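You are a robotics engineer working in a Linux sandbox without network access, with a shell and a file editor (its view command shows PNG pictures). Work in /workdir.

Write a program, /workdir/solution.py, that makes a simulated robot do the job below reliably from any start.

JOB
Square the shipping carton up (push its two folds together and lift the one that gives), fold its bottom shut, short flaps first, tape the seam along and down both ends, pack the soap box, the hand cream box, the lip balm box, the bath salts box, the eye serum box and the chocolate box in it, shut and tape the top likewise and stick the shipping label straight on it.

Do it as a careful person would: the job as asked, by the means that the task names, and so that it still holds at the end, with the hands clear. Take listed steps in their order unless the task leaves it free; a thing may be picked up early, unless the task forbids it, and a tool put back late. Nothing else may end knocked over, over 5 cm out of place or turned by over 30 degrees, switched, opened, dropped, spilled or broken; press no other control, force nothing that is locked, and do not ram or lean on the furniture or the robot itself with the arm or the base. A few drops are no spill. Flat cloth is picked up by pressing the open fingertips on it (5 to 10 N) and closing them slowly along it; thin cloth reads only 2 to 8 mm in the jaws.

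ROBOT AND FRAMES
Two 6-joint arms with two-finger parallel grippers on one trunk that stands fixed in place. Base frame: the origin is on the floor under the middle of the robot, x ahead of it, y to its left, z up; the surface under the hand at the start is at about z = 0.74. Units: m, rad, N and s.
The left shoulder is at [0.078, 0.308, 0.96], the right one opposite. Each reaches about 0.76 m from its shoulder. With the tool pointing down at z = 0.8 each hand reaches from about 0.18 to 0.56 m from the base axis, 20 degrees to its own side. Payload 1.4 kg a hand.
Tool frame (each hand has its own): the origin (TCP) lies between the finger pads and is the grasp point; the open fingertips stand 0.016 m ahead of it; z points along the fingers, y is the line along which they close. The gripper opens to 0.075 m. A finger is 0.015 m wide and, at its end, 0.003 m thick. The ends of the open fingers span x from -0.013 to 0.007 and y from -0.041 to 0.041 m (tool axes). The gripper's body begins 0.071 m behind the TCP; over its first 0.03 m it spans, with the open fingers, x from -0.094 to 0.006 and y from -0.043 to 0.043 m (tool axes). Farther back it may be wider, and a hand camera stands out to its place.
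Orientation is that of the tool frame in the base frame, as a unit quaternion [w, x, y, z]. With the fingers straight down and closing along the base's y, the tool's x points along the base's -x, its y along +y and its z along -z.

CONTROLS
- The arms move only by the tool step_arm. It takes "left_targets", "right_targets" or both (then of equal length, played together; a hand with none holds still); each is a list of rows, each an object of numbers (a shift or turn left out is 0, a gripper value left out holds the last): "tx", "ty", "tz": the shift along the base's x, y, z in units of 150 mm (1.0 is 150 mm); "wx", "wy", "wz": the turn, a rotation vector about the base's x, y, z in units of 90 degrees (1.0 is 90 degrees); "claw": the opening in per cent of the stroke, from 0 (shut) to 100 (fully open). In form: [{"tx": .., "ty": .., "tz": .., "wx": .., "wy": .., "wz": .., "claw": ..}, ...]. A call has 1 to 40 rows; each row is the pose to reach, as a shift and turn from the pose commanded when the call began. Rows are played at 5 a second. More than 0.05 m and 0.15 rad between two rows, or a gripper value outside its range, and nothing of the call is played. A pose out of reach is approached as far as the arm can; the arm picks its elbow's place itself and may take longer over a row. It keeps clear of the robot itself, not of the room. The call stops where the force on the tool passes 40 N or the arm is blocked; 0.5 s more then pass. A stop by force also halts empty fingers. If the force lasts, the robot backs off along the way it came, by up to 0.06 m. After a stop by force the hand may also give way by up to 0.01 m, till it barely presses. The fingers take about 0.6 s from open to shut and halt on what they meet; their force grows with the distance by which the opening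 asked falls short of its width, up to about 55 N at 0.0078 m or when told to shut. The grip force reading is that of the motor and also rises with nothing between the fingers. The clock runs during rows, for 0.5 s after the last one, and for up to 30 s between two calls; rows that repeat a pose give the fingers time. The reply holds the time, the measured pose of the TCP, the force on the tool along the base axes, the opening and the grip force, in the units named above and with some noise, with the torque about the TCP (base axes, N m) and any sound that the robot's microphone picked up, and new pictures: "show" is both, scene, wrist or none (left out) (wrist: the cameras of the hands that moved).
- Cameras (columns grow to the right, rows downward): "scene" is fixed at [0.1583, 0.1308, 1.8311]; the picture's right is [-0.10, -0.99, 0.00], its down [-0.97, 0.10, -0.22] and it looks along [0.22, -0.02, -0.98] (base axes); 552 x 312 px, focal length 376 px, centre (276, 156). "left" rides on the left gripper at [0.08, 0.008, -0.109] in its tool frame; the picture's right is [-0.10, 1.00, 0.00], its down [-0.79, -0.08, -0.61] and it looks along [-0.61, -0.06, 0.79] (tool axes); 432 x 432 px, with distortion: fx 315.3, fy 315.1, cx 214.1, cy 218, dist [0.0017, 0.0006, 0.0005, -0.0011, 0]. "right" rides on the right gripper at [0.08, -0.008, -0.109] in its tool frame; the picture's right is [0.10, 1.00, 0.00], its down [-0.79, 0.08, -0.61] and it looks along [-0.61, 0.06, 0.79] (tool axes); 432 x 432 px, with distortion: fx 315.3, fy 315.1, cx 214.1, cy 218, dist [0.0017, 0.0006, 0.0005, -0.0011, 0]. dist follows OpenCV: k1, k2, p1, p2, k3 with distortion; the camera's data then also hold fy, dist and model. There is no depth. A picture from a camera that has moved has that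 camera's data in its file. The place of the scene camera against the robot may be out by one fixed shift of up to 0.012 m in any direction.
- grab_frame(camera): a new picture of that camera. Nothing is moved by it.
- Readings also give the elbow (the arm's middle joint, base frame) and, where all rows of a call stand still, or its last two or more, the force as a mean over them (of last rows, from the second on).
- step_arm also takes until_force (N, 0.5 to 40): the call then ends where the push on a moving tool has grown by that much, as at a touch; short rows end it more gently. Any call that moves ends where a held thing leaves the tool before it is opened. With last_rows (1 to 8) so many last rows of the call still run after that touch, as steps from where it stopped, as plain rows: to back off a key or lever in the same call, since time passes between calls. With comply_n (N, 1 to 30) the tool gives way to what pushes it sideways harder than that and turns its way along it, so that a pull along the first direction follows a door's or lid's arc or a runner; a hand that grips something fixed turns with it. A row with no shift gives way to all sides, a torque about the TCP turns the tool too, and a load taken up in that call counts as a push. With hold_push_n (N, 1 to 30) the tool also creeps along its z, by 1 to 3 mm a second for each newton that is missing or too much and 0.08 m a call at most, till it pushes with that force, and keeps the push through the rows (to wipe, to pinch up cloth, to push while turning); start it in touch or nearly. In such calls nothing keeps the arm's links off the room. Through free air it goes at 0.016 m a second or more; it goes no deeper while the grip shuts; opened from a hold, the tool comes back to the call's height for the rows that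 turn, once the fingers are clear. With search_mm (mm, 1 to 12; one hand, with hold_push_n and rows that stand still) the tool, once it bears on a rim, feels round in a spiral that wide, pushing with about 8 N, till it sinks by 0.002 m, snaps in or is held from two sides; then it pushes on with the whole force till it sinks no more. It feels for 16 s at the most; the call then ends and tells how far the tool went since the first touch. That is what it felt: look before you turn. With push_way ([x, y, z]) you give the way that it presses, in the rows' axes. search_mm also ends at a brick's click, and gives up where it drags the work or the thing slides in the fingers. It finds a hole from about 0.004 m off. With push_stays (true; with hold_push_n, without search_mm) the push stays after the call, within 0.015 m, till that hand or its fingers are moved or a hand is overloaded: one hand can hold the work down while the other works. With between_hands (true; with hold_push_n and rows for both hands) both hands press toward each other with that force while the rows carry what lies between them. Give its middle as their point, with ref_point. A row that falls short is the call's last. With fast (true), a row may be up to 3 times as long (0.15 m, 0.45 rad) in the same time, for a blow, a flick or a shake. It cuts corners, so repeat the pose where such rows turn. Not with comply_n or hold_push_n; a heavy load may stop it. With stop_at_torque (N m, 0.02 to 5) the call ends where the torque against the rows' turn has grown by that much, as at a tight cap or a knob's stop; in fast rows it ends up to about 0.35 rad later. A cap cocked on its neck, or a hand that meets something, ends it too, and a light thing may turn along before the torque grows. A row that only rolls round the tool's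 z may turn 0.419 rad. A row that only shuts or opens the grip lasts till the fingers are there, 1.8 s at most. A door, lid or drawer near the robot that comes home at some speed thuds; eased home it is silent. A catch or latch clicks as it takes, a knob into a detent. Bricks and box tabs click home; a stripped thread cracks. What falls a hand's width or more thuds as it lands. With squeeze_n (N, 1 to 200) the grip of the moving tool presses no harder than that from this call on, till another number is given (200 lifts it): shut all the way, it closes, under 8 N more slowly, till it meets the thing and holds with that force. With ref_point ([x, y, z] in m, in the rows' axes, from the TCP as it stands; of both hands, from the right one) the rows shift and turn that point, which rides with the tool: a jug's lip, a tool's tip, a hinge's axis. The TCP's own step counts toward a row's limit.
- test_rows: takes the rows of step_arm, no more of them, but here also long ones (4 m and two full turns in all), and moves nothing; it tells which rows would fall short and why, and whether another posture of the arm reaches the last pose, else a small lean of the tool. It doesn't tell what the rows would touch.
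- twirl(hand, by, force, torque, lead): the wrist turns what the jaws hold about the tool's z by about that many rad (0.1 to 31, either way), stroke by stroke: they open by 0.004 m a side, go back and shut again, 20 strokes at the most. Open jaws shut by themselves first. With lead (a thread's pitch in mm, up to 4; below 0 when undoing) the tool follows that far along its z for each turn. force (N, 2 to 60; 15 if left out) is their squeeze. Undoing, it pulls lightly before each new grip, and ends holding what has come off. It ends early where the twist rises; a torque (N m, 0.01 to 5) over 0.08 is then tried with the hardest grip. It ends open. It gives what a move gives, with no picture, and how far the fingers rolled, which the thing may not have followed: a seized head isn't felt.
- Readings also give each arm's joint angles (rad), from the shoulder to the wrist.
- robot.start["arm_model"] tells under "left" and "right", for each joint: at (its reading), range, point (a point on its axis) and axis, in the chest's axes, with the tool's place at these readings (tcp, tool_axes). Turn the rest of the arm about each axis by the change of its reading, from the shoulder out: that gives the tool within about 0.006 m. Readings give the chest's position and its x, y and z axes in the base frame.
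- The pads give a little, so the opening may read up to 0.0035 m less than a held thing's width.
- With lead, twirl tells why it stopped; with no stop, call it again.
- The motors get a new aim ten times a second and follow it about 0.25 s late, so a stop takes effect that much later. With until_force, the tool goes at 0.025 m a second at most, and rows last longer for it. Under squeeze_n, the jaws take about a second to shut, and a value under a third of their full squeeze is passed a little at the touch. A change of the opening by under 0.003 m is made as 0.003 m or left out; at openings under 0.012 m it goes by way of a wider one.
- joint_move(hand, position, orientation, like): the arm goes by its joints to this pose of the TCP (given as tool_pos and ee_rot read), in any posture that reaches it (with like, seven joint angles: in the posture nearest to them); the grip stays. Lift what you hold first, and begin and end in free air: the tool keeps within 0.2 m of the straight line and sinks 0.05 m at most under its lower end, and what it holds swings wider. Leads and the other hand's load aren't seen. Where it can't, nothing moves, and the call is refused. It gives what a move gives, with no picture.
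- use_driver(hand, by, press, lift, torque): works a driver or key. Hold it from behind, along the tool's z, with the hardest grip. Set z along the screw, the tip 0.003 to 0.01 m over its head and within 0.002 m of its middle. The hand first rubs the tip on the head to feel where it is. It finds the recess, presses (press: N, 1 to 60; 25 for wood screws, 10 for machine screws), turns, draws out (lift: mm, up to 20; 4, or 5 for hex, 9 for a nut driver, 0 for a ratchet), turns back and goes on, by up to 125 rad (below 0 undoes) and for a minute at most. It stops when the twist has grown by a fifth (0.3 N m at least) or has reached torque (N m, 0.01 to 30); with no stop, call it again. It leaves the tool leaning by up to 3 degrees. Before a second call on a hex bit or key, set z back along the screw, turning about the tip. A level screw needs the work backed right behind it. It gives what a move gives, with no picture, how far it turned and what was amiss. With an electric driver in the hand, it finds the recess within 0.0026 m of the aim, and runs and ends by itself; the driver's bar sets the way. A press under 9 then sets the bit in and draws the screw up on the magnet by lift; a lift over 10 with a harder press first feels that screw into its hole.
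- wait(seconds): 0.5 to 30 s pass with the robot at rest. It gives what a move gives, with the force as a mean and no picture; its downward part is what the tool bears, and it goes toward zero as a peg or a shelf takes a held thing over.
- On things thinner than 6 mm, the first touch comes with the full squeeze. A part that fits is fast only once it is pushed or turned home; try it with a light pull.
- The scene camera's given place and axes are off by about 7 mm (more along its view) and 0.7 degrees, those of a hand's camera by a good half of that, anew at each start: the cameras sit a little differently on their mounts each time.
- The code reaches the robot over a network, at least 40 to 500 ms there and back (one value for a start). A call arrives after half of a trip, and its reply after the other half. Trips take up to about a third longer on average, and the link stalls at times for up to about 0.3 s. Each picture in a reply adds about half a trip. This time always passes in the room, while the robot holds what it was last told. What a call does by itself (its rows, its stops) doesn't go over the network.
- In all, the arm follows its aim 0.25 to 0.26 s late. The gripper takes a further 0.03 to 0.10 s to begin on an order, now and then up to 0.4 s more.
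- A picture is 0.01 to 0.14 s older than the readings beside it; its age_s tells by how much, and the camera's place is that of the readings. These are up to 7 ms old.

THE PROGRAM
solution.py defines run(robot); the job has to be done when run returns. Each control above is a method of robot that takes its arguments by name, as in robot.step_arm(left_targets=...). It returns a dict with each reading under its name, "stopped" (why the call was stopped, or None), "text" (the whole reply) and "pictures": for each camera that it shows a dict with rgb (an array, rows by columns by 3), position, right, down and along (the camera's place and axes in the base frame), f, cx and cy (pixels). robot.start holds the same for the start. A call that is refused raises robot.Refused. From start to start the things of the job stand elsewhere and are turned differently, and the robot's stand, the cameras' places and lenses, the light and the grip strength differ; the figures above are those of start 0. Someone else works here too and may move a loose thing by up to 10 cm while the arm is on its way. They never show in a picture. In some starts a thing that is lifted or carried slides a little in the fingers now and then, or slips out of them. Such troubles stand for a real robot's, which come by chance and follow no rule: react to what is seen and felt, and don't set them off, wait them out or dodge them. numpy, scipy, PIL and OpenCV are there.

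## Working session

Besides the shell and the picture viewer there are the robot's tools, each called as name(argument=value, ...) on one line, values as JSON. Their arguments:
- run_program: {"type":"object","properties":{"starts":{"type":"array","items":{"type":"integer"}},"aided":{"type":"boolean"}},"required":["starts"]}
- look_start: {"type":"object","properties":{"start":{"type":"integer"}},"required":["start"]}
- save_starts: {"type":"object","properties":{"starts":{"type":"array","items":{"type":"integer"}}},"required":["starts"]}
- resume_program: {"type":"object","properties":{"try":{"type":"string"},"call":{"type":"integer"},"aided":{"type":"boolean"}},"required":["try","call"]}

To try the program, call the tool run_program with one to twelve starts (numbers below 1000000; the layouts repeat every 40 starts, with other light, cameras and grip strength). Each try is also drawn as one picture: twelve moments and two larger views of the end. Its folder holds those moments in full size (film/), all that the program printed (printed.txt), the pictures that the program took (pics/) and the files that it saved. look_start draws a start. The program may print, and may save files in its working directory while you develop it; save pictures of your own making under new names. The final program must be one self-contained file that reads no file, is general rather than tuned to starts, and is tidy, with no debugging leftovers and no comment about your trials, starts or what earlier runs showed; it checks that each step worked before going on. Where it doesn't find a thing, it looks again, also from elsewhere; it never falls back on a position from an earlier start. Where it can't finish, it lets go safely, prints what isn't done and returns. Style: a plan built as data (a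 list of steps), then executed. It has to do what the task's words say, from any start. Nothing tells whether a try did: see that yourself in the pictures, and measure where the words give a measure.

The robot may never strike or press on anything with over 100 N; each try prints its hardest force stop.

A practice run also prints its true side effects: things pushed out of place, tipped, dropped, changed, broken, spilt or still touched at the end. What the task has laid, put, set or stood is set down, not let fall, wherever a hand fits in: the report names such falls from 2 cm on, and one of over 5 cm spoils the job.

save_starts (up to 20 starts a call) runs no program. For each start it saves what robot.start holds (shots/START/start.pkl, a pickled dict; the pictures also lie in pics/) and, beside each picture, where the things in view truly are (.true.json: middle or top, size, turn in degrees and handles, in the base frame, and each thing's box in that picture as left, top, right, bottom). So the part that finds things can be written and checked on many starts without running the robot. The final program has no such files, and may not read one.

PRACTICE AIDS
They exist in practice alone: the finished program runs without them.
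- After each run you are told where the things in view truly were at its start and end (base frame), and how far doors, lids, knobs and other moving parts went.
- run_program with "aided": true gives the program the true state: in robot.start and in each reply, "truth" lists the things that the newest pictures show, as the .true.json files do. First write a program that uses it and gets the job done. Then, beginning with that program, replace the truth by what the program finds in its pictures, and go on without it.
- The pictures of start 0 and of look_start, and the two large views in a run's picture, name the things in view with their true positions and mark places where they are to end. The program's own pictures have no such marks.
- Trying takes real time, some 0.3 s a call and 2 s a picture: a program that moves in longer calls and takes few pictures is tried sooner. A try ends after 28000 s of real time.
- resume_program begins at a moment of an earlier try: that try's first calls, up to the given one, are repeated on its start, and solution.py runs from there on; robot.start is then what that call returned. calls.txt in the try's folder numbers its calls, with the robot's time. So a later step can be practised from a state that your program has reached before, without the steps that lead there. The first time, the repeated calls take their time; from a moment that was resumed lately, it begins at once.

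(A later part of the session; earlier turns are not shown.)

```bash
cd /workdir/dev; cat lib1.py lib2.py lib3.py
```

```text
def erect(b, c, yaw, goal, xo=-0.02, look=lambda *a: None):
    Y = Rz(yaw); P = lambda y, z: V(c[0], c[1], 0) + Y @ V(xo, y, z)
    L = Finger(b, 'left', Y @ Ry(-15) @ Rx(-35) @ DOWN); R = Finger(b, 'right', Y @ Ry(-20) @ Rx(6) @ DOWN)
    sync(b, [dict(left=L(P(0.128, 0.83)), right=R(P(-0.278, 0.83)), step=0.035), dict(left=L(P(0.128, 0.757)), right=R(P(-0.278, 0.757)), step=0.02), dict(left=L(P(0.128, 0.733)), right=R(P(-0.278, 0.733)), step=0.005)], claw=0)
    zl = L.at()[2]; zr = R.at()[2]
    def push(F, up, w=0):
        A, C = P(0.113, zl + up), P(-0.268, zr + 0.001); d = unit(C - A)
        return dict(left=L(A, F * d - V(0, 0, w)), right=R(C, -F * d - V(0, 0, 1)))
    sync(b, [dict(left=L(P(0.128, zl + 0.003)), right=R(P(-0.278, zr + 0.005))), push(3, 0, 2), push(21, 0, 2)])
    sync(b, [push(21, 0.022)], step=0.006)
    def hold(m, psi, span, rise, F, pl, pr, ll, lr, roll=0, hy=None):
        d = Rz(psi) @ V(0, span, rise); u = unit(d); Z = Rz(psi if hy is None else hy)
        return dict(left=L(m + d / 2, -F * u, R=Z @ Ry(-pl) @ Rx(-ll) @ Rz(roll) @ DOWN), right=R(m - d / 2, F * u, R=Z @ Ry(-pr) @ Rx(lr) @ Rz(-roll) @ DOWN))
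    m0 = P(-0.0775, 0); m1 = V(goal[0] + 0.01, goal[1], 0)
    def shape(al, be, F):
        a, e = math.radians(al), math.radians(be); k = min(1, max(0, (al + be - 35) / 100))
        A = V(0.2215 * math.cos(a) + 0.003, zl + 0.2215 * math.sin(a)); C = V(-0.149 * math.cos(e) - 0.006, zr - 0.004 + 0.149 * math.sin(e))
        m = m0 + (m1 - m0) * k + V(0, 0, (A[1] + C[1]) / 2)
        return hold(m, yaw * (1 - k), A[0] - C[0], A[1] - C[1], F, 15 - 10 * k, 20 - 15 * k, 35 + 10 * k, 6 + 39 * k)
    sync(b, [shape(11, 4, 21), shape(11, 12, 15), shape(10, 25, 11)], step=0.008)
    sync(b, [shape(15, 42, 7), shape(27, 58, 5), shape(38, 78, 5), shape(42, 93, 6), shape(42, 93, 8)], step=0.015); look('135')
    g = V(goal[0], goal[1], 0); air = lambda m, z, F, p, r, psi=0, span=0.16: hold(m + V(0, 0, z), psi, span, 0, F, p, p, 45, 45, r, psi * 0.45)
    sync(b, [air(m1, 0.92, 8, 5, 5), air(m1, 0.955, 8, 0, 30)], step=0.02)
    sync(b, [air(g, 0.955, 8, -8, 55)], step=0.02)
    sync(b, [air(g, 0.93, 8, -12, 70), air(g, 0.905, 8, -12, 78), air(g, 0.897, 8, -2, 84, 34)], step=0.02); look('air3')
    sync(b, [air(g, 0.88, 8, -2, 84, 34)], step=0.006)
    sync(b, [air(g, 0.883, 2, 0, 80, 34, 0.18), air(g, 0.883, 0, 10, 70, 34, 0.30), air(g, 0.89, 0, 15, 55, 26, 0.35)], step=0.012); look('free')
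def upright(b):
    for cam in ('scene', 'left', 'right'):
        b.grab(cam); T = {t['name'][16:]: t for t in b.last['truth'] if t['name'].startswith('shipping carton')}
        if '' in T and 'inside' in T:
            c = V(*T['inside']['top']); c[2] = T['']['centre'][2]; a = wall_angle(b) or 90; yaw = T['']['yaw'] + 90
            return c + Rz(yaw) @ V(0, -0.075 * math.cos(math.radians(a)), 0), (yaw + 90) % 180 - 90
def shorts(b, c, yaw, zh, look, angles=((0, 30), (60, 90), (115, 135)), r=0.052):
    Y = Rz(yaw); F = {h: Finger(b, h, DOWN) for h in HANDS}
    def pose(ph, f, out=0, up=0):
        a = math.radians(ph); d = {}
        for h in HANDS:
            s = SIDE[h]; n = V(0, s * math.cos(a), math.sin(a))
            tip = V(c[0], c[1], zh + up) + Y @ (V(0, s * (0.11 - r * math.sin(a)), r * math.cos(a)) + n * (0.006 + out))
            d[h] = F[h](tip, -f * Y @ n, R=Y @ Ry(-25 + 0.08 * ph) @ Rx(-s * np.interp(ph, [0, 90, 135], [45, 35, 27])) @ DOWN)
        return d
    sync(b, [dict(pose(0, 0, 0.05), step=0.03), pose(0, 0)], claw=0)
    for aa in angles: sync(b, [pose(a, 6) for a in aa]); look(aa)
    sync(b, [pose(a, 0) for a in (110, 80, 50, 20)] + [pose(0, 0, 0.04, 0.02)], step=0.02); look('off')
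def longs(b, c, yaw, zh, look):
    Y = Rz(yaw); F = {h: Finger(b, h, DOWN) for h in HANDS}; o = V(c[0], c[1], zh)
    def flap(h, ph, fx=0, dn=0, out=0, up=0, side=0):
        a = math.radians(ph); k = lambda *v: np.interp(ph, [0, 55, 90], v); s = SIDE[h]; n = V(s * math.cos(a), 0, math.sin(a)); r = k(0.058, 0.054, 0.048)
        tip = o + Y @ (V(s * (0.075 - r * math.sin(a)), s * side, up + r * math.cos(a)) + n * (0.01 + out))
        R = Ry(-k(18, 10, 10) - 60 * side) @ Rx(-k(52, 48, 40)) @ Rz(-25) if s > 0 else Ry(-k(50, 45, 35)) @ Rx(k(35, 30, 20))
        return F[h](tip, Y @ V(-s * fx, 0, -dn), R=Y @ R @ DOWN)
    def both(far, near, fx=0, dl=0, dr=0, **k): return dict(left=flap('left', far, fx, dl, **k), right=flap('right', near, fx, dr, **k))
    wall = lambda fx=0, out=0, up=0: F['right'](o + Y @ V(-0.083 - out, 0, up - 0.02), Y @ V(fx, 0, 0), R=Y @ Ry(-45) @ Rx(35) @ Rz(-35) @ DOWN)
    sync(b, [dict(both(0, 0, out=0.02, up=0.005, side=0.15), step=0.03), dict(both(0, 0, out=0.025, up=0.012), step=0.025)], claw=0)
    sync(b, [both(0, 0), both(5, 5, 5), both(22, 25, 7.5, 2, 3), both(22, 55, 5, 2, 7), both(18, 88, 1, 1, 8), both(15, 88, 0, 0, 10)]); look('near')
    b.take(b.r.wait(seconds=5))
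    sync(b, [both(12, 88), both(12, 60), both(12, 45, out=0.005), dict(left=flap('left', 12), right=wall(0, 0.02, 0.05)), dict(left=flap('left', 12), right=wall(0, 0.015)), dict(left=flap('left', 12), right=wall())], step=0.015); look('wall')
    for st in ([(25, 4, 2), (50, 5, 5)], [(70, 3, 7), (88, 0, 10)]):
        sync(b, [dict(left=flap('left', ph, fx, dn), right=wall(fx)) for ph, fx, dn in st]); look(st)
    b.take(b.r.wait(seconds=5))
    sync(b, [dict(left=flap('left', 88), right=wall()), dict(left=flap('left', 65), right=wall(0, 0.015)), dict(left=flap('left', 45, out=0.01), right=wall(0, 0.02, 0.03)), dict(left=flap('left', 45, out=0.02, side=0.13), right=wall(0, 0.03, 0.08), step=0.03)], step=0.012); look('off')
def take_gun(b, c0, yaw, c1=V(0.36, -0.22, 0.769)):
    G0 = Rz(yaw); up = V(0, 0, 1); T = Ry(-10) @ DOWN; g1 = V(-0.075, -0.018, -0.004); p = c0 + G0 @ g1
    jgo(b, right=(p + 0.16 * up, G0 @ T), claw=70)
    b.go(right=(p + 0.03 * up, G0 @ T)); b.go(right=(p, G0 @ T), step=0.01); b.grip('right', 0); brief(b, 'grip', ['right'])
    gun = Gun(b, T, g1); G1 = Rz(-42); O = V(0, 0, 0)
    b.go(right=[gun(c0 + 0.005 * up, G0, O), gun(c0 + 0.03 * up, G0, O), gun(c1 + 0.03 * up, G1, O)], step=0.015)
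    b.go(right=[gun(c1 + 0.002 * up, G1, O), gun(c1, G1, O, wt=0)], step=0.006); b.grip('right', 70)
    b.go(right=(b.cmd['right'][0] + 0.12 * up, None)); b.grab('scene'); t = b.truth('blue tape gun'); print(t)
    if t: c1 = V(*t['centre']); G1 = Rz(t['yaw'])
    T = Rz(180) @ DOWN; p = c1 + G1 @ GRIP
    jgo(b, right=(p + 0.12 * up, G1 @ T))
    b.go(right=(p + 0.02 * up, G1 @ T)); b.go(right=(p, G1 @ T), step=0.01); b.settle('right', p, G1 @ T, 1); b.grip('right', 0); brief(b, 'grip', ['right'])
    gun = Gun(b, T)
    b.go(right=[gun(c1 + 0.005 * up, G1, O), gun(c1 + 0.22 * up, G1, O)], step=0.02)
    jgo(b, right=gun(V(0.44, -0.22, 0.88), gunR(-95))); brief(b, 'up', ['right'])
    return gun
BUTT = V(-0.153, -0.018, 0)
def strip(b, gun, c, yaw, zt, look=lambda: None):
    Y = Rz(yaw); o = V(c[0], c[1], zt)
    def G(y, z, U, fy=0, fz=0, x=0, sg=0): return gun(o + Y @ V(x, y, z), gunR(U, 90 + yaw + sg), F=Y @ V(0, fy, fz), wt=4.3)
    at = lambda: Y.T @ (gun.at() - o)
    def st(tag, *ps, step=0.012, **kw):
        rep = b.go(right=list(ps), step=step, kw=kw); print(f'[{b.n}]', tag, 'roller', (at() * 1000).round(0), b.force('right').round(0))
        return 'snap' in rep['text']
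    L = Finger(b, 'left', Y @ Rx(-35) @ Rz(-90) @ DOWN)
    b.go(left=L(o + Y @ V(0, 0.05, 0.0), (0, -4, -24)), step=0.02)
    st('near', G(-0.14, -0.046, -40), step=0.02)
    st('wall', G(-0.115, -0.044, -40), G(-0.112, -0.043, -40, 7))
    st('up', G(-0.112, 0.004, -40, 7), step=0.008)
    st('over', G(-0.112, 0.012, -44, 1), G(-0.112, 0.032, -75), G(-0.105, 0.035, -104), G(-0.09, 0.03, -104))
    st('roll', G(-0.085, 0.018, -104), G(-0.08, 0.018, -104, 1, -8), G(-0.035, 0.018, -102, 2, -8))
    b.go(left=[L(o + Y @ V(0, 0.07, 0.0)), L(o + Y @ V(0, 0.12, 0.005)), L(o + Y @ V(-0.02, 0.29, 0.02))], step=0.03)
    st('roll', G(0.10, 0.018, -102, 2, -8), G(0.115, 0.02, -95), G(0.15, 0.02, -80), step=0.015)
    for z, U in ((0.0, -75), (-0.01, -70), (-0.02, -65)):
        if st('cut', G(0.15, z, U)): break
    look()
    st('away', G(0.16, 0.06, -85), step=0.02)
def spin(b, gun, c, yaw, goal, zt, look=lambda: None, F=6):
    """half a turn of the carton between the left fingertip and the gun's butt"""
    L = Finger(b, 'left', DOWN); z = zt - 0.028
    def pose(m, al, rho, f=0, up=0):
        d = Rz(al) @ V(0, 1, 0); m = V(m[0], m[1], z + up)
        RL = Rz(al * (0.6 if al > 0 else 0.3)) @ Ry(-18) @ Rx(-48) @ DOWN
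        G = Ry(-10 - 0.2 * al) @ Rz(-90 + 0.25 * al) @ Ry(-20)
        return dict(left=L(m + d * (rho + 0.003), -f * d, R=RL), right=gun(m - d * (rho + 0.006 * abs(math.sin(math.radians(al)))), G, BUTT, f * d, wt=4.3))
    p = pose(c, yaw, 0.16, 0, 0.06); jgo(b, right=p['right']); b.go(left=p['left'], claw=0)
    steps = [(c, yaw, 45, 0.1135, None), (goal, -45, 45, 0.0785, 10), (goal, -45, 0, 0.1135, -10)]
    for m, a0, a1, rho, corner in steps:
        ps = [dict(pose(m, a0, 0.15) if corner is None else pose(m, corner, 0.168), step=0.035)]
        ps += [dict(pose(m, a0, rho + 0.02), step=0.035), pose(m, a0, rho), pose(m, a0, rho, F)]
        ps += [dict(pose(m + (goal - m) * k, a0 + (a1 - a0) * k, rho, F), step=0.018) for k in np.linspace(0, 1, 7)[1:]]
        ps += [pose(goal, a1, rho), pose(goal, a1, rho + 0.02)]
        sync(b, ps); look()
    sync(b, [dict(pose(goal, 0, 0.165, 0, 0.06), step=0.03)])
def straddle(b, c, yaw, zt):
    Y = Rz(yaw); o = V(c[0], c[1], zt); L = Finger(b, 'left', Y @ Rx(-35) @ Rz(-90) @ DOWN)
    jgo(b, left=L(o + Y @ V(0, 0.08, 0.06)), claw=55); b.go(left=L(o + Y @ V(0, 0.05, 0.0)), step=0.015)
def park(b, gun, c1=V(0.36, -0.22, 0.769), yaw=-42):
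    O = V(0, 0, 0); up = V(0, 0, 1); G1 = Rz(yaw)
    b.go(right=gun(V(0.44, -0.2, 1.0), gunR(-95)), step=0.04)
    jgo(b, right=gun(c1 + 0.22 * up, G1, O)); b.go(right=gun(c1 + 0.02 * up, G1, O), step=0.03)
    b.go(right=[gun(c1 + 0.002 * up, G1, O), gun(c1, G1, O, wt=0)], step=0.006); b.grip('right', 70)
    b.go(right=(b.cmd['right'][0] + 0.12 * up, None))
def flip(b, c, yaw, goal, gyaw, look=lambda: None, F=8, th=(232, 142)):
    """two quarter turns about the long axis: the open left fingers turn one end wall, the right fingertip is the pivot"""
    L = Finger(b, 'left', DOWN, (0.007, 0, 0.016)); R = Finger(b, 'right', DOWN)
    def pose(m, ya, z, t, f=0, out=0):
        Y = Rz(ya); d = Y @ V(0, 1, 0); m = V(m[0], m[1], z)
        return dict(left=L(m + d * (0.1135 + out), -f * d, R=Y @ Ry(-t) @ Rx(-128) @ Rz(90) @ DOWN), right=R(m - d * (0.1155 + out), f * d, R=Y @ Ry(-20) @ Rx(45) @ DOWN))
    p = pose(c, yaw, 0.92, th[0], 0, 0.06)
    b.play({'left': jline('left', b.cmd['left'], p['left'], claw=66), 'right': jline('right', b.cmd['right'], p['right'], claw=0)})
    mid = V(0.415, 0.01, 0); my = 6
    for (m0, y0, z0), (m1, y1, z1), top in (((c, yaw, 0.845), (mid, my, 0.8185), 0.895), ((mid, my, 0.8185), (goal, gyaw, 0.811), 0.872)):
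        sync(b, [dict(pose(m0, y0, z0, th[0], 0, 0.02), step=0.03), pose(m0, y0, z0, th[0]), pose(m0, y0, z0, th[0], F), pose(m0, y0, z0, th[0], F)]); brief(b, 'held')
        ps = [pose(m0, y0, z0 + 0.02, th[0], F)]
        for k, z in ((0.15, top - 0.01), (0.35, top), (0.55, top), (0.8, top - 0.02), (1, z1 + 0.015)):
            ps.append(dict(pose(m0 + (m1 - m0) * k, y0 + (y1 - y0) * k, z, th[0] + (th[1] - th[0]) * k, F), step=0.02))
        sync(b, ps); brief(b, 'turned'); look()
        sync(b, [dict(pose(m1, y1, z1 - 0.004, th[1], F), step=0.005), pose(m1, y1, z1 - 0.002, th[1]), pose(m1, y1, z1, th[1], 0, 0.02)]); brief(b, 'down'); look()
    sync(b, [dict(pose(goal, gyaw, 0.93, 170, 0, 0.07), step=0.03)])
def spread(b, c, yaw, zh, look=lambda: None, to=115, r=0.05):
    Y = Rz(yaw); F = {h: Finger(b, h, DOWN) for h in HANDS}
    def pose(ph, f, out=0, up=0):
        a = math.radians(ph); d = {}
        for h in HANDS:
            s = SIDE[h]; n = V(0, -s * math.cos(a), math.sin(a))
            tip = V(c[0], c[1], zh + up) + Y @ (V(0, s * (0.11 + r * math.sin(a)), r * math.cos(a)) + n * (0.004 + out))
            d[h] = F[h](tip, -f * Y @ n, R=Y @ Ry(-15) @ Rx(-s * np.interp(ph, [0, 60, 115], [14, 14, 22])) @ DOWN)
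        return d
    p = pose(0, 0, 0.025, 0.06); b.play({h: jline(h, b.cmd[h], p[h], claw=0) for h in HANDS})
    sync(b, [dict(pose(0, 0, 0.02), step=0.02), pose(0, 0), pose(10, 4), pose(30, 5), pose(60, 6), pose(90, 6), pose(to, 6)]); brief(b, 'spread'); look()
    b.take(b.r.wait(seconds=8)); look()
    sync(b, [pose(to, 0), pose(90, 0), pose(60, 0), pose(40, 0, 0.005), pose(30, 0, 0.01, 0.03)], step=0.015); look()
```

```bash
cd /workdir/dev; cat vis0.py; cat e26.py; cat /tmp/idf2.py
```

```text
CORNERS = np.array([(i, j, k) for i in (0, 1) for j in (0, 1) for k in (0, 1)], float)
def block(lo, hi): return np.array(lo, float) + CORNERS * (np.array(hi, float) - lo)
def placed(solids, x, y, yaw): return np.array(solids) @ Rz(yaw).T + V(x, y, 0)
TABLE = 0.74
def flat_solids():
    def panel(y0, y1, z0, z1, half):
        P = block((-half, y0, 0), (half, y1, 0.0035)); P[:, 2] += TABLE + np.where(CORNERS[:, 1] > 0, z1, z0); return P
    return np.array([panel(-0.035, 0.185, 0, 0, 0.123), panel(-0.185, -0.035, 0.005, 0, 0.115), panel(0.035, 0.185, 0.0087, 0.0035, 0.115), panel(-0.185, 0.035, 0.0087, 0.0087, 0.123)])
def chroma(rgb):
    L = np.log(cv2.GaussianBlur(rgb.astype(np.float32), (0, 0), 0.7) + 6)
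    return np.stack([L[..., 0] - L[..., 1], L[..., 2] - L[..., 1]], -1), np.exp(L.mean(-1)) - 6
def ramp(x, a, b): return np.clip((x - a) / (b - a), 0, 1)
class View:
    def __init__(s, pic, blind=None):
        s.rgb = pic["rgb"]; s.C = np.array(pic["position"]); s.A = np.array([pic["right"], pic["down"], pic["along"]]).T
        s.A = Rot.from_matrix(s.A).as_matrix()
        s.f = V(pic["f"], pic.get("fy", pic["f"])); s.c = V(pic["cx"], pic["cy"])
        ch, s.lum = chroma(s.rgb); w = np.median(ch[400:].reshape(-1, 2), 0) + V(-0.015, 0.015)
        near = (np.linalg.norm(ch - w, axis=-1) < 0.08) & (s.lum > 100)
        if near.sum() > 3000: w = np.median(ch[near], 0)
        ch = ch - w; s.sat = np.linalg.norm(ch, axis=-1); s.hue = np.degrees(np.arctan2(ch[..., 1], ch[..., 0]))
        s.blind = np.zeros(s.lum.shape, bool) if blind is None else blind
    def colour(s, hue, width, sat):
        return (ramp(np.abs((s.hue - hue + 180) % 360 - 180), width * 1.3, width * 0.7) * ramp(s.sat, sat * 0.5, sat * 1.5)).astype(np.float32)
    def project(s, P, C=None, A=None):
        d = (P - (s.C if C is None else C)) @ (s.A if A is None else A)
        return d[..., :2] / np.maximum(d[..., 2:], 0.02) * s.f + s.c
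def raster(px, shape, scale=1.0):
    m = np.zeros(shape, np.uint8)
    for p in px: cv2.fillConvexPoly(m, cv2.convexHull(np.round(((p + 0.5) * scale - 0.5) * 16).astype(np.int32)), 1, shift=4)
    return m
def outline(px, shape, gap=7):
    """samples on the silhouette: solid, corner, corner, share, outward normal"""
    m = raster(px, shape); out = []
    for k, p in enumerate(px):
        hull = cv2.convexHull(p.astype(np.float32), returnPoints=False)[:, 0]; mid = p.mean(0)
        for i, j in zip(hull, np.roll(hull, -1)):
            d = p[j] - p[i]; L = np.linalg.norm(d)
            if L < gap or L > 3000: continue
            n = V(d[1], -d[0]) / L; n *= np.sign(n @ (p[i] - mid) + 1e-9); t = (np.arange(int(L / gap)) + 0.5) / int(L / gap)
            out.append(np.c_[np.tile([k, i, j], (len(t), 1)), t, np.tile(n, (len(t), 1))])
    if not out: return np.zeros((0, 6))
    S = np.vstack(out); u = along(px, S)
    S = S[(u > 4).all(1) & (u[:, 0] < shape[1] - 5) & (u[:, 1] < shape[0] - 5)]; o = np.round(along(px, S) + 1.6 * S[:, 4:]).astype(int)
    return S[m[o[:, 1], o[:, 0]] == 0]
def along(P, S):
    k, i, j = S[:, :3].astype(int).T; return P[k, i] + S[:, 3:4] * (P[k, j] - P[k, i])
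def edges(member, blind, u, n, reach, w=3):
    """offset along each normal of the best step out of the colour, and its strength"""
    t = np.arange(-reach - w, reach + w + 1, dtype=np.float32); q = (u[:, None] + t[None, :, None] * n[:, None]).astype(np.float32)
    m = cv2.remap(np.where(blind, np.float32(np.nan), member), q[..., 0], q[..., 1], cv2.INTER_LINEAR, borderValue=np.nan)
    N = 2 * reach + 1; step = sum(m[:, w - k:w - k + N] - m[:, w + k:w + k + N] for k in range(1, w + 1)) / w
    seen = ~np.isnan(step[:, reach]); step = np.nan_to_num(step); a = np.arange(len(u))
    i = (step * (1 - 0.3 * np.abs(np.arange(N) - reach) / reach)).argmax(1); best = step[a, i]
    J = np.clip(i[:, None] + np.arange(-2, 3), 0, N - 1); wt = np.maximum(step[a[:, None], J] - 0.5 * best[:, None], 0) + 1e-9
    return (J * wt).sum(1) / wt.sum(1) - reach, best, seen
def fit(x, sigma, scene, members, reaches=(30, 20, 12, 8, 5, 4), extra=None, x0=None):
    """Gauss-Newton on silhouettes; scene(x) gives the projected solids in each view"""
    x = np.array(x, float); x0 = x.copy() if x0 is None else x0; sigma = np.array(sigma, float)
    for reach in reaches:
        obs = []; seen = 0
        for px, (member, blind) in zip(scene(x), members):
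            S = outline(px, member.shape); u = along(px, S)
            d, strength, ok = edges(member, blind, u, S[:, 4:], reach) if len(S) else (np.zeros(0),) * 3
            good = strength > 0.45; seen += np.sum(ok); obs.append((S[good], (u[good] * S[good, 4:]).sum(1) + d[good]))
        res = lambda x: np.concatenate([(along(px, S) * S[:, 4:]).sum(1) - t for px, (S, t) in zip(scene(x), obs)])
        r = res(x); J = np.stack([(res(x + 1e-3 * s * e) - r) * 1e3 for s, e in zip(sigma, np.eye(len(x)))], 1); z = np.zeros(len(x))
        for _ in range(6):
            w = 0.25 / (1 + ((r + J @ z) / max(1.0, reach / 4)) ** 2) ** 2 / max(1.0, reach / 4) ** 2
            H = J.T @ (w[:, None] * J) + np.eye(len(x)); z = -np.linalg.solve(H, J.T @ (w * r) + (x - x0) / sigma)
        x = x + z * sigma
    r = res(x)
    return x, dict(hit=float((np.abs(r) < 2).sum() / max(seen, 1)), n=int((np.abs(r) < 2).sum()), rms=float(np.sqrt(np.mean(np.minimum(r * r, 4)))) if len(r) else 9, cov=np.linalg.inv(H) * np.outer(sigma, sigma))
def finger_mask(rgbs):
    top = np.max([cv2.GaussianBlur(r.astype(np.float32), (0, 0), 0.8).mean(-1) for r in rgbs], 0)
    n, lab = cv2.connectedComponents((top < 118).astype(np.uint8)); return np.isin(lab, [lab[300, 60], lab[300, 370], lab[420, 216]]) & (lab > 0), top
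def run(robot):
    b = Bot(robot); rng = np.random.default_rng(1)
    home = {h: afk(h, V(0.55, -0.55, 1.85, 1.5, 1.57, 0)) for h in HANDS}
    jgo(b, claw=100, **home); c = None
    for cam in ('left', 'right', 'scene'):
        b.grab(cam); t = b.truth('shipping carton')
        if t and c is None: c = V(*t['centre']) + Rz(t['yaw'] + 90) @ V(0, -0.075, 0)
    if c is None: c = V(0.45, 0.03, 0.74)
    print(c)
    def sample(h):
        s = SIDE[h]
        for _ in range(5000):
            q = V(rng.uniform(-0.2, 0.9), rng.uniform(-0.6, 1.0), rng.uniform(1.0, 2.6), rng.uniform(-0.6, 1.45), rng.uniform(0.5, 2.6), rng.uniform(-1.9, 1.9))
            p, R = afk(h, q); eye = p + R @ V(0.08, 0, -0.109); d = R.T @ (c - eye); a = math.degrees(math.atan2(-d[0], d[2]))
            W = p - 0.17 * R[:, 2]
            if 12 < a < 36 and abs(d[1]) < 0.3 * np.linalg.norm(d) and 0.27 < np.linalg.norm(d) < 0.52 and min(p[2], eye[2]) > 0.93 and max(p[0], eye[0], W[0]) < c[0] + 0.08 and min(s * p[1], s * eye[1], s * W[1]) > 0.11 and (eye[0] > 0.2 or eye[2] > 1.1) and p[0] > 0.2: return p, R
        return home[h]
    import pickle; out = []
    for k in range(14):
        try: rep = jgo(b, left=sample('left'), right=sample('right'))
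        except robot.Refused as e: print('refused', e); continue
        for h in HANDS:
            pic = b.grab(h); out.append(dict(h=h, n=b.n, pic=pic, q=b.q(h), pose=b.pose(h), F=b.force(h), truth=b.last.get('truth'), cmd=b.cmd[h]))
    pickle.dump(dict(views=out, model=robot.start.get('arm_model')), open('views.pkl', 'wb'))
import sys,pickle; sys.path.insert(0,'/workdir/dev')
exec(open('/workdir/dev/lib0.py').read()); from lay import things
from scipy.optimize import least_squares
O=pickle.load(open('/tmp/idf.pkl','rb')); sts=(13,0,5,19,27,31)
K={(st,h):Kin(pickle.load(open(f'/workdir/shots/{st}/start.pkl','rb')),h) for st in sts for h in HANDS}
cen={}
for st in sts: t=things(st)['shipping carton']; cen[st]=V(*t['centre'])+Rz(t['yaw']+90)@V(0,-0.075,0)
e=[]
for o in O:
    k=K[o['st'],o['h']]; o['J']=k.jac(o['q']); p,R,P,A=k.fk(o['q'],True); o['R']=o['pose'][1]
    com=[(P[1]+P[2])/2,(P[2]+P[3])/2,P[3]*0.5+P[4]*0.5,P[4],P[5]*0.55+p*0.45]; m=[1.5,1.0,0.45,0.4,0.8]
    o['tau']=np.array([sum(np.cross(com[j]-P[i],V(0,0,-9.8*m[j]))@A[i] for j in range(max(i-1,0),5)) for i in range(6)])
    o['W']=np.linalg.cholesky(np.linalg.inv(o['info']['cov'])).T
    o['lag']=aik(o['h'],*o['cmd'])[0]-aik(o['h'],*o['pose'])[0]
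    e.append(np.r_[(afk(o['h'],o['q'])[0]-o['pose'][0])*1000,(p-o['pose'][0])*1000])
print('afk/kin vs reading',np.mean(e,0).round(1),np.std(e,0).round(1)); print('tau',np.array([o['tau'] for o in O]).mean(0).round(2),np.array([o['tau'] for o in O]).std(0).round(2), 'lag',np.degrees(np.std([o['lag'] for o in O],0)).round(2))
def run(flex,back,base=0):
    def unpack(z): return z[:12],z[12:12+18].reshape(6,3),z[30:].reshape(12,18)
    SIG=np.r_[[0.02]*6,[0.02]*6,[0.0005,0.0005,0.006]*6,np.tile(np.r_[[0.05]*6,[0.006]*3,[0.005]*3,[0.01*base+1e-9]*3,[0.005*base+1e-9]*3],12)]
    def res(zz):
        g,cs,a=unpack(zz*SIG); r=[]
        for o in O:
            i=sts.index(o['st']); u=a[2*i+HANDS.index(o['h'])]; dq=u[:6]+flex*g[:6]*o['tau']+back*g[6:]*np.sign(o['lag'] if back==1 else o['tau'])/back**1 if back else u[:6]+flex*g[:6]*o['tau']
            d=o['J']@dq; p=o['pose'][0]; rc=o['R']@u[9:12]
            rot=d[3:]+rc-V(0,0,cs[i,2])+u[12:15]; tr=d[:3]+o['R']@u[6:9]+np.cross(rc,p-o['C'])-V(cs[i,0],cs[i,1],0)-np.cross(V(0,0,cs[i,2]),p-cen[o['st']])+u[15:]+np.cross(u[12:15],p-V(0.06,0.3*SIDE[o['h']],0.9))
            r.append(o['W']@(np.r_[rot,tr]-o['x']))
        return np.r_[np.concatenate(r),zz]
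    z=np.zeros(len(SIG)); r0=res(z); J=np.stack([res(z+e)-r0 for e in np.eye(len(z))],1); z=-np.linalg.lstsq(J,r0,rcond=None)[0]; r=res(z)[:6*len(O)]
    g,cs,a=unpack(z*SIG); print(f'flex {flex} back {back} base {base}: chi rms {np.sqrt(np.mean(r*r)):.2f} (none {np.sqrt(np.mean(r0[:len(r)]**2)):.1f}) flex deg/Nm',np.degrees(g[:6]).round(2),'back',np.degrees(g[6:]).round(2)); return a
run(0,0); run(1,1); run(1,2); run(1,0,1); a=run(1,0)
print(np.c_[np.degrees(a[:,:6]),a[:,6:9]*1000,np.degrees(a[:,9:12])].round(1))
a=run(1,0,1); print(np.c_[np.degrees(a[:,:6]),a[:,6:9]*1000,np.degrees(a[:,9:15]),a[:,15:]*1000].round(1))
for st in sts:
    E=np.array([o['pose'][0]-o['cmd'][0] for o in O if o['st']==st])*1000; L=np.degrees([o['lag'] for o in O if o['st']==st]); print(st,'pos err mean',E.mean(0).round(1),'std',E.std(0).round(1),'max',np.abs(E).max().round(0),'lag',L.mean(0).round(2),L.std(0).round(2))
exec(open('/workdir/dev/vis0.py').read())
for st in sts:
    D=pickle.load(open(f'/workdir/runs/059_start{st}/views.pkl','rb'))
    for h in HANDS:
        vs=[v for v in D['views'] if v['h']==h]; fm,top=finger_mask([v['pic']['rgb'] for v in vs]); w=View(vs[0]['pic']); p,R=vs[0]['pose']; out=[]
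        for s in (-1,1):
            u=w.project(p+R@V(0.005,s*0.039,0.016)); x0,y0=int(u[0])-25,int(u[1])-25; m=fm[y0:y0+50,x0:x0+50]; r=np.where(m.any(1))[0][0]; out+= [x0+np.where(m[r:r+3])[1].mean()-u[0],y0+r-u[1]]
        print(st,h[0],np.round(out,1),(1000*R.T@(w.C-p)).round(1))
```

```bash
cd /workdir; cat dev/mont.py dev/lay.py dev/geo.py dev/dry.py dev/res.py dev/mk.sh; ls runs/059_start13 runs/058_start13; ls shots/0/pics; python3 dev/mont.py /tmp/m.png 3 1.0 shots/0/pics/*scene.png shots/5/pics/*scene.png shots/13/pics/*scene.png shots/19/pics/*scene.png shots/27/pics/*scene.png shots/31/pics/*scene.png
```

```text
import sys,cv2,glob,numpy as np
out=sys.argv[1]; cols=int(sys.argv[2]); sc=float(sys.argv[3]); fs=sys.argv[4:]
ims=[]
for f in fs:
    im=cv2.imread(f); im=cv2.resize(im,None,fx=sc,fy=sc,interpolation=cv2.INTER_CUBIC if sc>1 else cv2.INTER_AREA)
    cv2.putText(im,f.split('/')[-1][:-4],(3,14),0,0.45,(0,255,255),1); ims.append(im)
h=max(i.shape[0] for i in ims); w=max(i.shape[1] for i in ims)
rows=(len(ims)+cols-1)//cols
M=np.zeros((rows*h,cols*w,3),np.uint8)
for k,i in enumerate(ims): M[k//cols*h:k//cols*h+i.shape[0],k%cols*w:k%cols*w+i.shape[1]]=i
cv2.imwrite(out,M)
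import json,glob,numpy as np,pickle
def things(n):
    T={}
    for f in glob.glob(f'/workdir/shots/{n}/pics/*.true.json'):
        for t in json.load(open(f))['things']: T.setdefault(t['name'],t)
    return T
if __name__=='__main__':
  for n in range(40):
    T=things(n); g=lambda k:(T[k]['centre'][:2]+[T[k]['yaw']]) if k in T else None
    f=lambda v:'      -       ' if v is None else '%5.2f %5.2f %4d'%tuple(v)
    B=np.array([T[k]['centre'][:2] for k in T if k.endswith(' box')])
    print(n,'C',f(g('shipping carton')),'|G',f(g('blue tape gun') or next((g(k) for k in T if 'tape gun' in k),None)),'|L',f(g('shipping label')),'|B',len(B),'x %.2f-%.2f y %.2f-%.2f'%(B[:,0].min(),B[:,0].max(),B[:,1].min(),B[:,1].max()) if len(B) else '')
import numpy as np
def hand_points(h, op):
    P = []; tip = []
    for z in np.linspace(0.016, -0.071, 12):
        d = 0.016 - z; t = 0.003 + d * 0.23
        for x in np.linspace(0.007, -0.008 - d, 2 + int(d / 0.015)):
            for y in (op / 2, min(op / 2 + t, max(0.043, op / 2 + 0.005))):
                for s in (1, -1): P.append((x, s * y, z)); tip.append(d < 0.02)
    for z in np.linspace(-0.071, -0.10, 3):
        for x in np.linspace(-0.094, 0.006, 6):
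            for y in np.linspace(-0.043, 0.043, 5): P.append((x, y, z)); tip.append(False)
    for z in np.linspace(-0.10, -0.2, 6):
        for a in np.linspace(0, 6.28, 10): P.append((-0.044 + 0.036 * np.cos(a), 0.036 * np.sin(a), z)); tip.append(False)
    for x in np.linspace(0.0, 0.10, 7):
        for y in (-0.02, 0.02):
            for z in (-0.105, -0.135): P.append((x, y, z)); tip.append(False)
    return np.array(P), np.array(tip)
def box_dist(P, c, R, half):
    d = np.abs((P - c) @ R) - half
    return np.linalg.norm(np.maximum(d, 0), axis=1) + np.minimum(d.max(1), 0)
"""dry.py RUN CALL [START]: runs solution.py on an ideal robot, from the state logged at that call"""
import sys, pickle, glob, numpy as np, importlib.util, os, math
sys.path.insert(0,'/workdir/dev'); import geo
os.chdir('/tmp')
spec = importlib.util.spec_from_file_location('sol', '/workdir/solution.py'); S = importlib.util.module_from_spec(spec); spec.loader.exec_module(S)
d = glob.glob(f'/workdir/runs/{int(sys.argv[1]):03d}_*')[0]; n = int(sys.argv[2]); st = int(d.split('start')[1]) % 40
start = pickle.load(open(f'/workdir/shots/{st}/start.pkl', 'rb'))
L = []
with open(d + '/log.pkl', 'rb') as f:
    try:
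        while True: L.append(pickle.load(f))
    except EOFError: pass
E = [l for l in L if l['n'] <= n]; later = [l for l in L if l['n'] >= n]
class Fake:
    class Refused(Exception): pass
    def __init__(s):
        s.start = dict(start); s.rows = 0; s.worst = {h: 9 for h in S.HANDS}
        if E: s.start.update({k: v for k, v in E[-1].items() if k not in ('n', 'cmd')})
        s.state = dict(s.start); s.cmd = dict(E[-1]['cmd']) if E else {h: (np.array(start[h + '_tool_pos']), S.quat_to_R(start[h + '_ee_rot'])) for h in S.HANDS}
        if later and 'truth' in later[0]: s.state['truth'] = later[0]['truth']
    def step_arm(s, **k):
        m = 0; W = {}; rep = ''
        for h in S.HANDS:
            rows = k.get(h + '_targets')
            if not rows: continue
            p0, R0 = s.cmd[h]; pl, Rl = p0, R0; m = len(rows)
            for r in rows:
                p = p0 + 0.15 * np.array([r.get(a, 0) for a in ('tx', 'ty', 'tz')]); R = S.rotv(math.pi / 2 * np.array([r.get(a, 0) for a in ('wx', 'wy', 'wz')])) @ R0
                if np.linalg.norm(p - pl) > 0.05 or np.linalg.norm(S.logr(R @ Rl.T)) > 0.15: print('  STEP TOO LONG', h, p.round(3))
                pl, Rl = p, R; q, mg = S.aik(h, p, R); s.worst[h] = min(s.worst[h], mg)
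                if 'claw' in r: s.state[h + '_opening'] = 0.00075 * r['claw']
                P, tip = geo.hand_points(h, s.state[h + '_opening']); W.setdefault(h, []).append(P @ R.T + p)
            ob = getattr(S, 'OBST', []) + [(np.array([0, 0, 0.24]), np.eye(3), np.array([2, 2, 0.5])), (np.array([0, 0, 0.5]), np.eye(3), np.array([0.18, 0.45, 0.39]))]
            D = np.array([np.min([geo.box_dist(w, *o) for o in ob], 0) for w in W[h]])
            rep += f" {h[0]}: tip {D[:, tip].min() * 1000:.0f}@{D[:, tip].min(1).argmin()} body {D[:, ~tip].min() * 1000:.0f}@{D[:, ~tip].min(1).argmin()}"
            s.cmd[h] = (p, R); s.state[h + '_tool_pos'] = list(p); s.state[h + '_ee_rot'] = S.R_to_quat(R); s.state[h + '_joint angles'] = list(np.insert(q, 2, 0))
        s.state['t'] += 0.2 * m + 0.7
        for h in S.HANDS:
            if h not in W: W[h] = [geo.hand_points(h, s.state[h + '_opening'])[0] @ s.cmd[h][1].T + s.cmd[h][0]] * m
        from scipy.spatial import cKDTree
        hh = [cKDTree(a).query(c)[0].min() for a, c in zip(W['left'], W['right'])]
        if '-c' in sys.argv: print(f'  call {m} rows{rep} hands {min(hh) * 1000:.0f}@{np.argmin(hh)}')
        return dict(s.state, stopped=None, text='t:', pictures={})
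    def wait(s, seconds): s.state['t'] += seconds; return dict(s.state, stopped=None, text='t:', pictures={})
    def grab_frame(s, camera): return dict(s.state, stopped=None, text='t:', pictures={camera: start['pictures'][camera]})
S.DRY = True; S.Bot.log = lambda s: None
if '-q' in sys.argv: S.brief = lambda *a, **k: None; S.snap = lambda *a, **k: None
f = Fake(); S.run(f); print('dry: t', round(f.state['t']), 'worst margin', {h: round(v, 2) for h, v in f.worst.items()})
"""res.py RUN CALL -> dev/_res.py with the commanded poses at that call"""
import sys,pickle,glob,numpy as np
d=glob.glob(f'/workdir/runs/{int(sys.argv[1]):03d}_*')[0]; n=int(sys.argv[2])
L=[]
with open(d+'/log.pkl','rb') as f:
    try:
        while True: L.append(pickle.load(f))
    except EOFError: pass
e=[l for l in L if l['n']<=n][-1]
cmd={h:(np.round(p,6).tolist(),np.round(R,7).tolist()) for h,(p,R) in e['cmd'].items()}
open('/workdir/dev/_res.py','w').write(f"RES = {dict(n=n,cmd=cmd)!r}\n")
print(d,e['n'],e['t'])
#!/bin/bash
cd /workdir/dev; cat "$@" > /workdir/solution.py; python3 -m py_compile /workdir/solution.py
runs/058_start13:
calls.txt
film
film.png
log.pkl
pics
printed.txt
solution.py

runs/059_start13:
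calls.txt
film
film.png
log.pkl
pics
printed.txt
solution.py
views.pkl
000_left.json
000_left.png
000_left.true.json
000_right.json
000_right.png
000_right.true.json
000_scene.json
000_scene.png
000_scene.true.json
```

View /tmp/m.png

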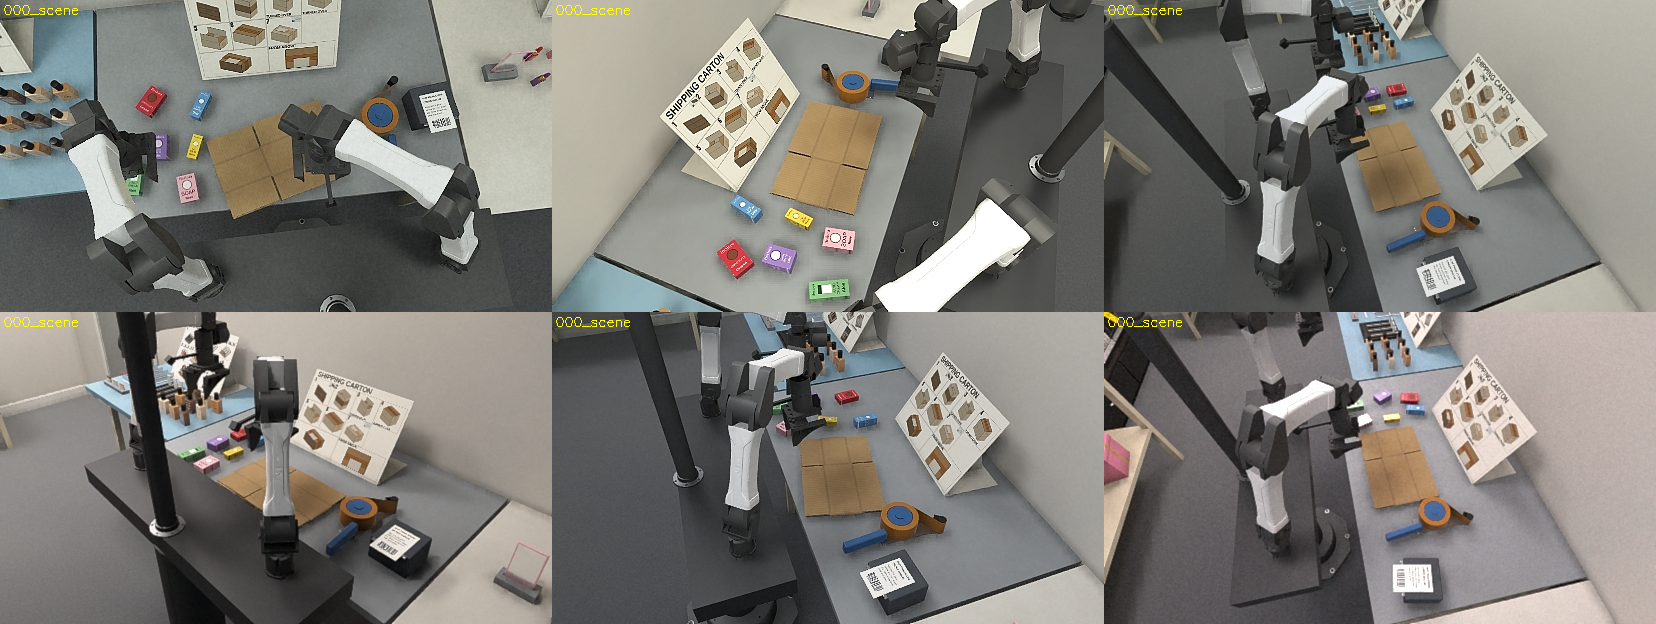

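```bash
cd /workdir; ls runs/059_start0/pics | head -8; python3 dev/mont.py /tmp/m.png 4 0.9 $(ls runs/059_start0/pics/*left.png | head -4) $(ls runs/059_start0/pics/*right.png | head -4); cat shots/0/pics/000_scene.true.json | python3 -c "
import json,sys
for t in json.load(sys.stdin)['things']: print({k:v for k,v in t.items() if k!='box'})" | cut -c1-260; python3 dev/lay.py
```

```text
000_left.json
000_left.png
000_right.json
000_right.png
000_scene.json
000_scene.png
002_left.json
002_left.png
{'name': 'shipping carton', 'centre': [0.364, 0.171, 0.742], 'size': [0.22, 0.096, 0.004], 'yaw': -75.0, 'tilt': 0, 'foot_top_z': [0.74, 0.743]}
{'name': 'soap box', 'centre': [0.318, 0.364, 0.754], 'size': [0.052, 0.028, 0.078], 'yaw': -83.0, 'tilt': 90, 'foot_top_z': [0.74, 0.768]}
{'name': 'shipping carton inside', 'top': [0.323, 0.16, 0.818], 'size': [0.208, 0.138], 'yaw': -75.0}
{'name': 'hand cream box', 'centre': [0.362, 0.515, 0.755], 'size': [0.04, 0.03, 0.095], 'yaw': -100.0, 'tilt': 90, 'foot_top_z': [0.74, 0.77]}
{'name': 'lip balm box', 'centre': [0.439, 0.337, 0.752], 'size': [0.03, 0.024, 0.072], 'yaw': -111.0, 'tilt': 90, 'foot_top_z': [0.74, 0.764]}
{'name': 'bath salts box', 'centre': [0.448, 0.441, 0.756], 'size': [0.05, 0.032, 0.075], 'yaw': -94.0, 'tilt': 90, 'foot_top_z': [0.74, 0.772]}
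{'name': 'eye serum box', 'centre': [0.565, 0.31, 0.756], 'size': [0.032, 0.032, 0.085], 'yaw': -120.0, 'tilt': 90, 'foot_top_z': [0.74, 0.772]}
{'name': 'chocolate box', 'centre': [0.598, 0.461, 0.751], 'size': [0.054, 0.022, 0.085], 'yaw': -128.0, 'tilt': 90, 'foot_top_z': [0.74, 0.762]}
{'name': 'shipping label', 'centre': [0.449, -0.374, 0.815], 'size': [0.076, 0.114, 0.0], 'yaw': -84.0, 'tilt': 0, 'foot_top_z': [0.814, 0.816]}
{'name': 'shipping carton back bottom flap', 'centre': [0.318, 0.004, 0.751], 'handles': [[0.298, -0.038, 0.751]], 'moves': 'turns', 'axis': [0.25, -0.97, 0.0], 'pivot': [0.355, 0.014, 0.751], 'now': 0.0, 'shut_open': [90.0, 0.0]}
{'name': 'shipping carton back wall', 'centre': [0.401, 0.026, 0.751], 'moves': 'turns', 'axis': [-0.97, -0.25, 0.0], 'pivot': [0.429, -0.081, 0.749], 'now': 178.0, 'shut_open': [90.0, 0.0]}
{'name': 'shipping carton front bottom flap', 'centre': [0.28, 0.149, 0.742], 'handles': [[0.242, 0.176, 0.742]], 'moves': 'turns', 'axis': [-0.25, 0.97, 0.0], 'pivot': [0.317, 0.159, 0.742], 'now': 0.0, 'shut_open': [90.0, 0.0]}
{'name': 'shipping carton left bottom flap', 'centre': [0.275, 0.184, 0.748], 'handles': [[0.252, 0.153, 0.749]], 'moves': 'turns', 'axis': [0.25, -0.97, 0.03], 'pivot': [0.312, 0.194, 0.748], 'now': 0.0, 'shut_open': [90.0, 0.0]}
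{'name': 'shipping carton back top flap', 'centre': [0.485, 0.048, 0.751], 'handles': [[0.514, 0.055, 0.751]], 'moves': 'turns', 'axis': [-0.25, 0.97, 0.0], 'pivot': [0.448, 0.038, 0.751], 'now': 0.0, 'shut_open': [90.0, 0.0]}
{'name': 'shipping carton left wall', 'centre': [0.355, 0.205, 0.748], 'moves': 'turns', 'axis': [-0.97, -0.25, 0.0], 'pivot': [0.374, 0.132, 0.749], 'now': 2.0, 'shut_open': [90.0, 0.0]}
{'name': 'shipping carton left top flap', 'centre': [0.434, 0.226, 0.748], 'handles': [[0.463, 0.233, 0.748]], 'moves': 'turns', 'axis': [-0.25, 0.97, -0.03], 'pivot': [0.398, 0.216, 0.748], 'now': 0.0, 'shut_open': [90.0, 0.0]}
0 C  0.36  0.17  -75 |G       -        |L  0.45 -0.37  -84 |B 6 x 0.32-0.60 y 0.31-0.52
1 C  0.38  0.09  -80 |G       -        |L  0.31 -0.42  -97 |B 6 x 0.23-0.55 y 0.29-0.41
2 C  0.39  0.05 -116 |G       -        |L  0.42 -0.46  -96 |B 6 x 0.27-0.55 y 0.24-0.38
3 C  0.40  0.05  -84 |G       -        |L  0.41 -0.47  -96 |B 6 x 0.41-0.66 y 0.25-0.45
4 C       -        |G  0.39 -0.18   -7 |L  0.36 -0.36  -88 |B 6 x 0.26-0.56 y 0.34-0.49
5 C  0.52  0.15  -86 |G  0.51 -0.21   11 |L       -        |B 6 x 0.38-0.67 y 0.31-0.47
6 C  0.54  0.15  -81 |G  0.54 -0.21    6 |L  0.53 -0.37  -89 |B 6 x 0.37-0.67 y 0.33-0.49
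7 C  0.48  0.08  -80 |G       -        |L       -        |B 6 x 0.39-0.65 y 0.25-0.40
8 C  0.47  0.23  -83 |G  0.48 -0.11    0 |L  0.41 -0.32  -89 |B 6 x 0.37-0.68 y 0.40-0.55
9 C       -        |G  0.48 -0.22    6 |L  0.53 -0.42  -87 |B 6 x 0.36-0.66 y 0.26-0.44
10 C       -        |G  0.15 -0.35  -60 |L  0.01 -0.53 -139 |B 6 x 0.40-0.70 y -0.09-0.19
11 C  0.40  0.10  -91 |G       -        |L       -        |B 6 x 0.27-0.53 y 0.27-0.40
12 C  0.48  0.23  -75 |G       -        |L  0.56 -0.32  -76 |B 6 x 0.42-0.63 y 0.40-0.59
13 C  0.48  0.11  -90 |G       -        |L  0.47 -0.41  -90 |B 6 x 0.39-0.63 y 0.31-0.41
14 C  0.43  0.16 -123 |G       -        |L  0.35 -0.35  -90 |B 6 x 0.27-0.53 y 0.35-0.53
15 C  0.47  0.00  -87 |G       -        |L  0.38 -0.52  -84 |B 6 x 0.27-0.60 y 0.17-0.38
16 C       -        |G  0.38 -0.22   11 |L  0.39 -0.41  -93 |B 6 x 0.26-0.58 y 0.31-0.45
17 C  0.50 -0.02  -84 |G       -        |L  0.49 -0.52  -91 |B 6 x 0.39-0.64 y 0.17-0.36
18 C       -        |G  0.47 -0.21    5 |L  0.41 -0.37  -93 |B 6 x 0.32-0.63 y 0.33-0.46
19 C  0.39  0.11  -90 |G       -        |L  0.37 -0.41  -90 |B 6 x 0.29-0.53 y 0.31-0.41
20 C  0.32  0.07  -72 |G       -        |L  0.31 -0.48  -91 |B 6 x 0.28-0.52 y 0.26-0.38
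21 C  0.48  0.06  -90 |G       -        |L  0.47 -0.46  -90 |B 6 x 0.39-0.63 y 0.26-0.35
22 C  0.34  0.21  -85 |G       -        |L  0.43 -0.36 -101 |B 6 x 0.30-0.58 y 0.32-0.48
23 C  0.48  0.01  -90 |G       -        |L  0.47 -0.51  -90 |B 6 x 0.39-0.63 y 0.21-0.30
24 C  0.44  0.12 -127 |G  0.39 -0.20   -4 |L       -        |B 6 x 0.27-0.55 y 0.34-0.50
25 C  0.43  0.11 -109 |G       -        |L  0.37 -0.41  -90 |B 6 x 0.29-0.53 y 0.31-0.41
26 C       -        |G  0.40 -0.17   -2 |L  0.32 -0.32  -89 |B 6 x 0.23-0.52 y 0.37-0.56
27 C  0.44  0.06 -103 |G       -        |L  0.38 -0.47  -86 |B 6 x 0.32-0.61 y 0.21-0.40
28 C  0.37  0.25 -105 |G  0.38 -0.14    5 |L       -        |B 6 x 0.28-0.56 y 0.37-0.55
29 C  0.52  0.16  -70 |G       -        |L  0.43 -0.37  -87 |B 6 x 0.38-0.66 y 0.31-0.49
30 C  0.48  0.16  -90 |G       -        |L       -        |B 6 x 0.39-0.63 y 0.36-0.46
31 C  0.49  0.07  -89 |G       -        |L  0.43 -0.46 -102 |B 6 x 0.37-0.65 y 0.23-0.38
32 C  0.49  0.21  -84 |G  0.54 -0.12   13 |L  0.46 -0.32  -90 |B 6 x 0.36-0.68 y 0.39-0.54
33 C  0.44  0.08 -112 |G       -        |L  0.34 -0.42  -91 |B 6 x 0.32-0.59 y 0.30-0.47
34 C  0.35  0.05  -76 |G       -        |L  0.39 -0.53  -76 |B 6 x 0.28-0.57 y 0.17-0.33
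35 C       -        |G  0.34 -0.18    5 |L  0.35 -0.36 -101 |B 6 x 0.21-0.54 y 0.31-0.48
36 C       -        |G       -        |L  0.25 -0.31  -96 |B 6 x 0.25-0.50 y 0.38-0.55
37 C  0.42  0.06 -127 |G       -        |L  0.30 -0.41  -88 |B 6 x 0.26-0.55 y 0.23-0.42
38 C  0.46  0.18  -63 |G  0.50 -0.17    0 |L  0.44 -0.32  -96 |B 6 x 0.38-0.67 y 0.38-0.55
39 C       -        |G       -        |L  0.42 -0.46  -90 |B 6 x 0.34-0.58 y 0.26-0.35
```

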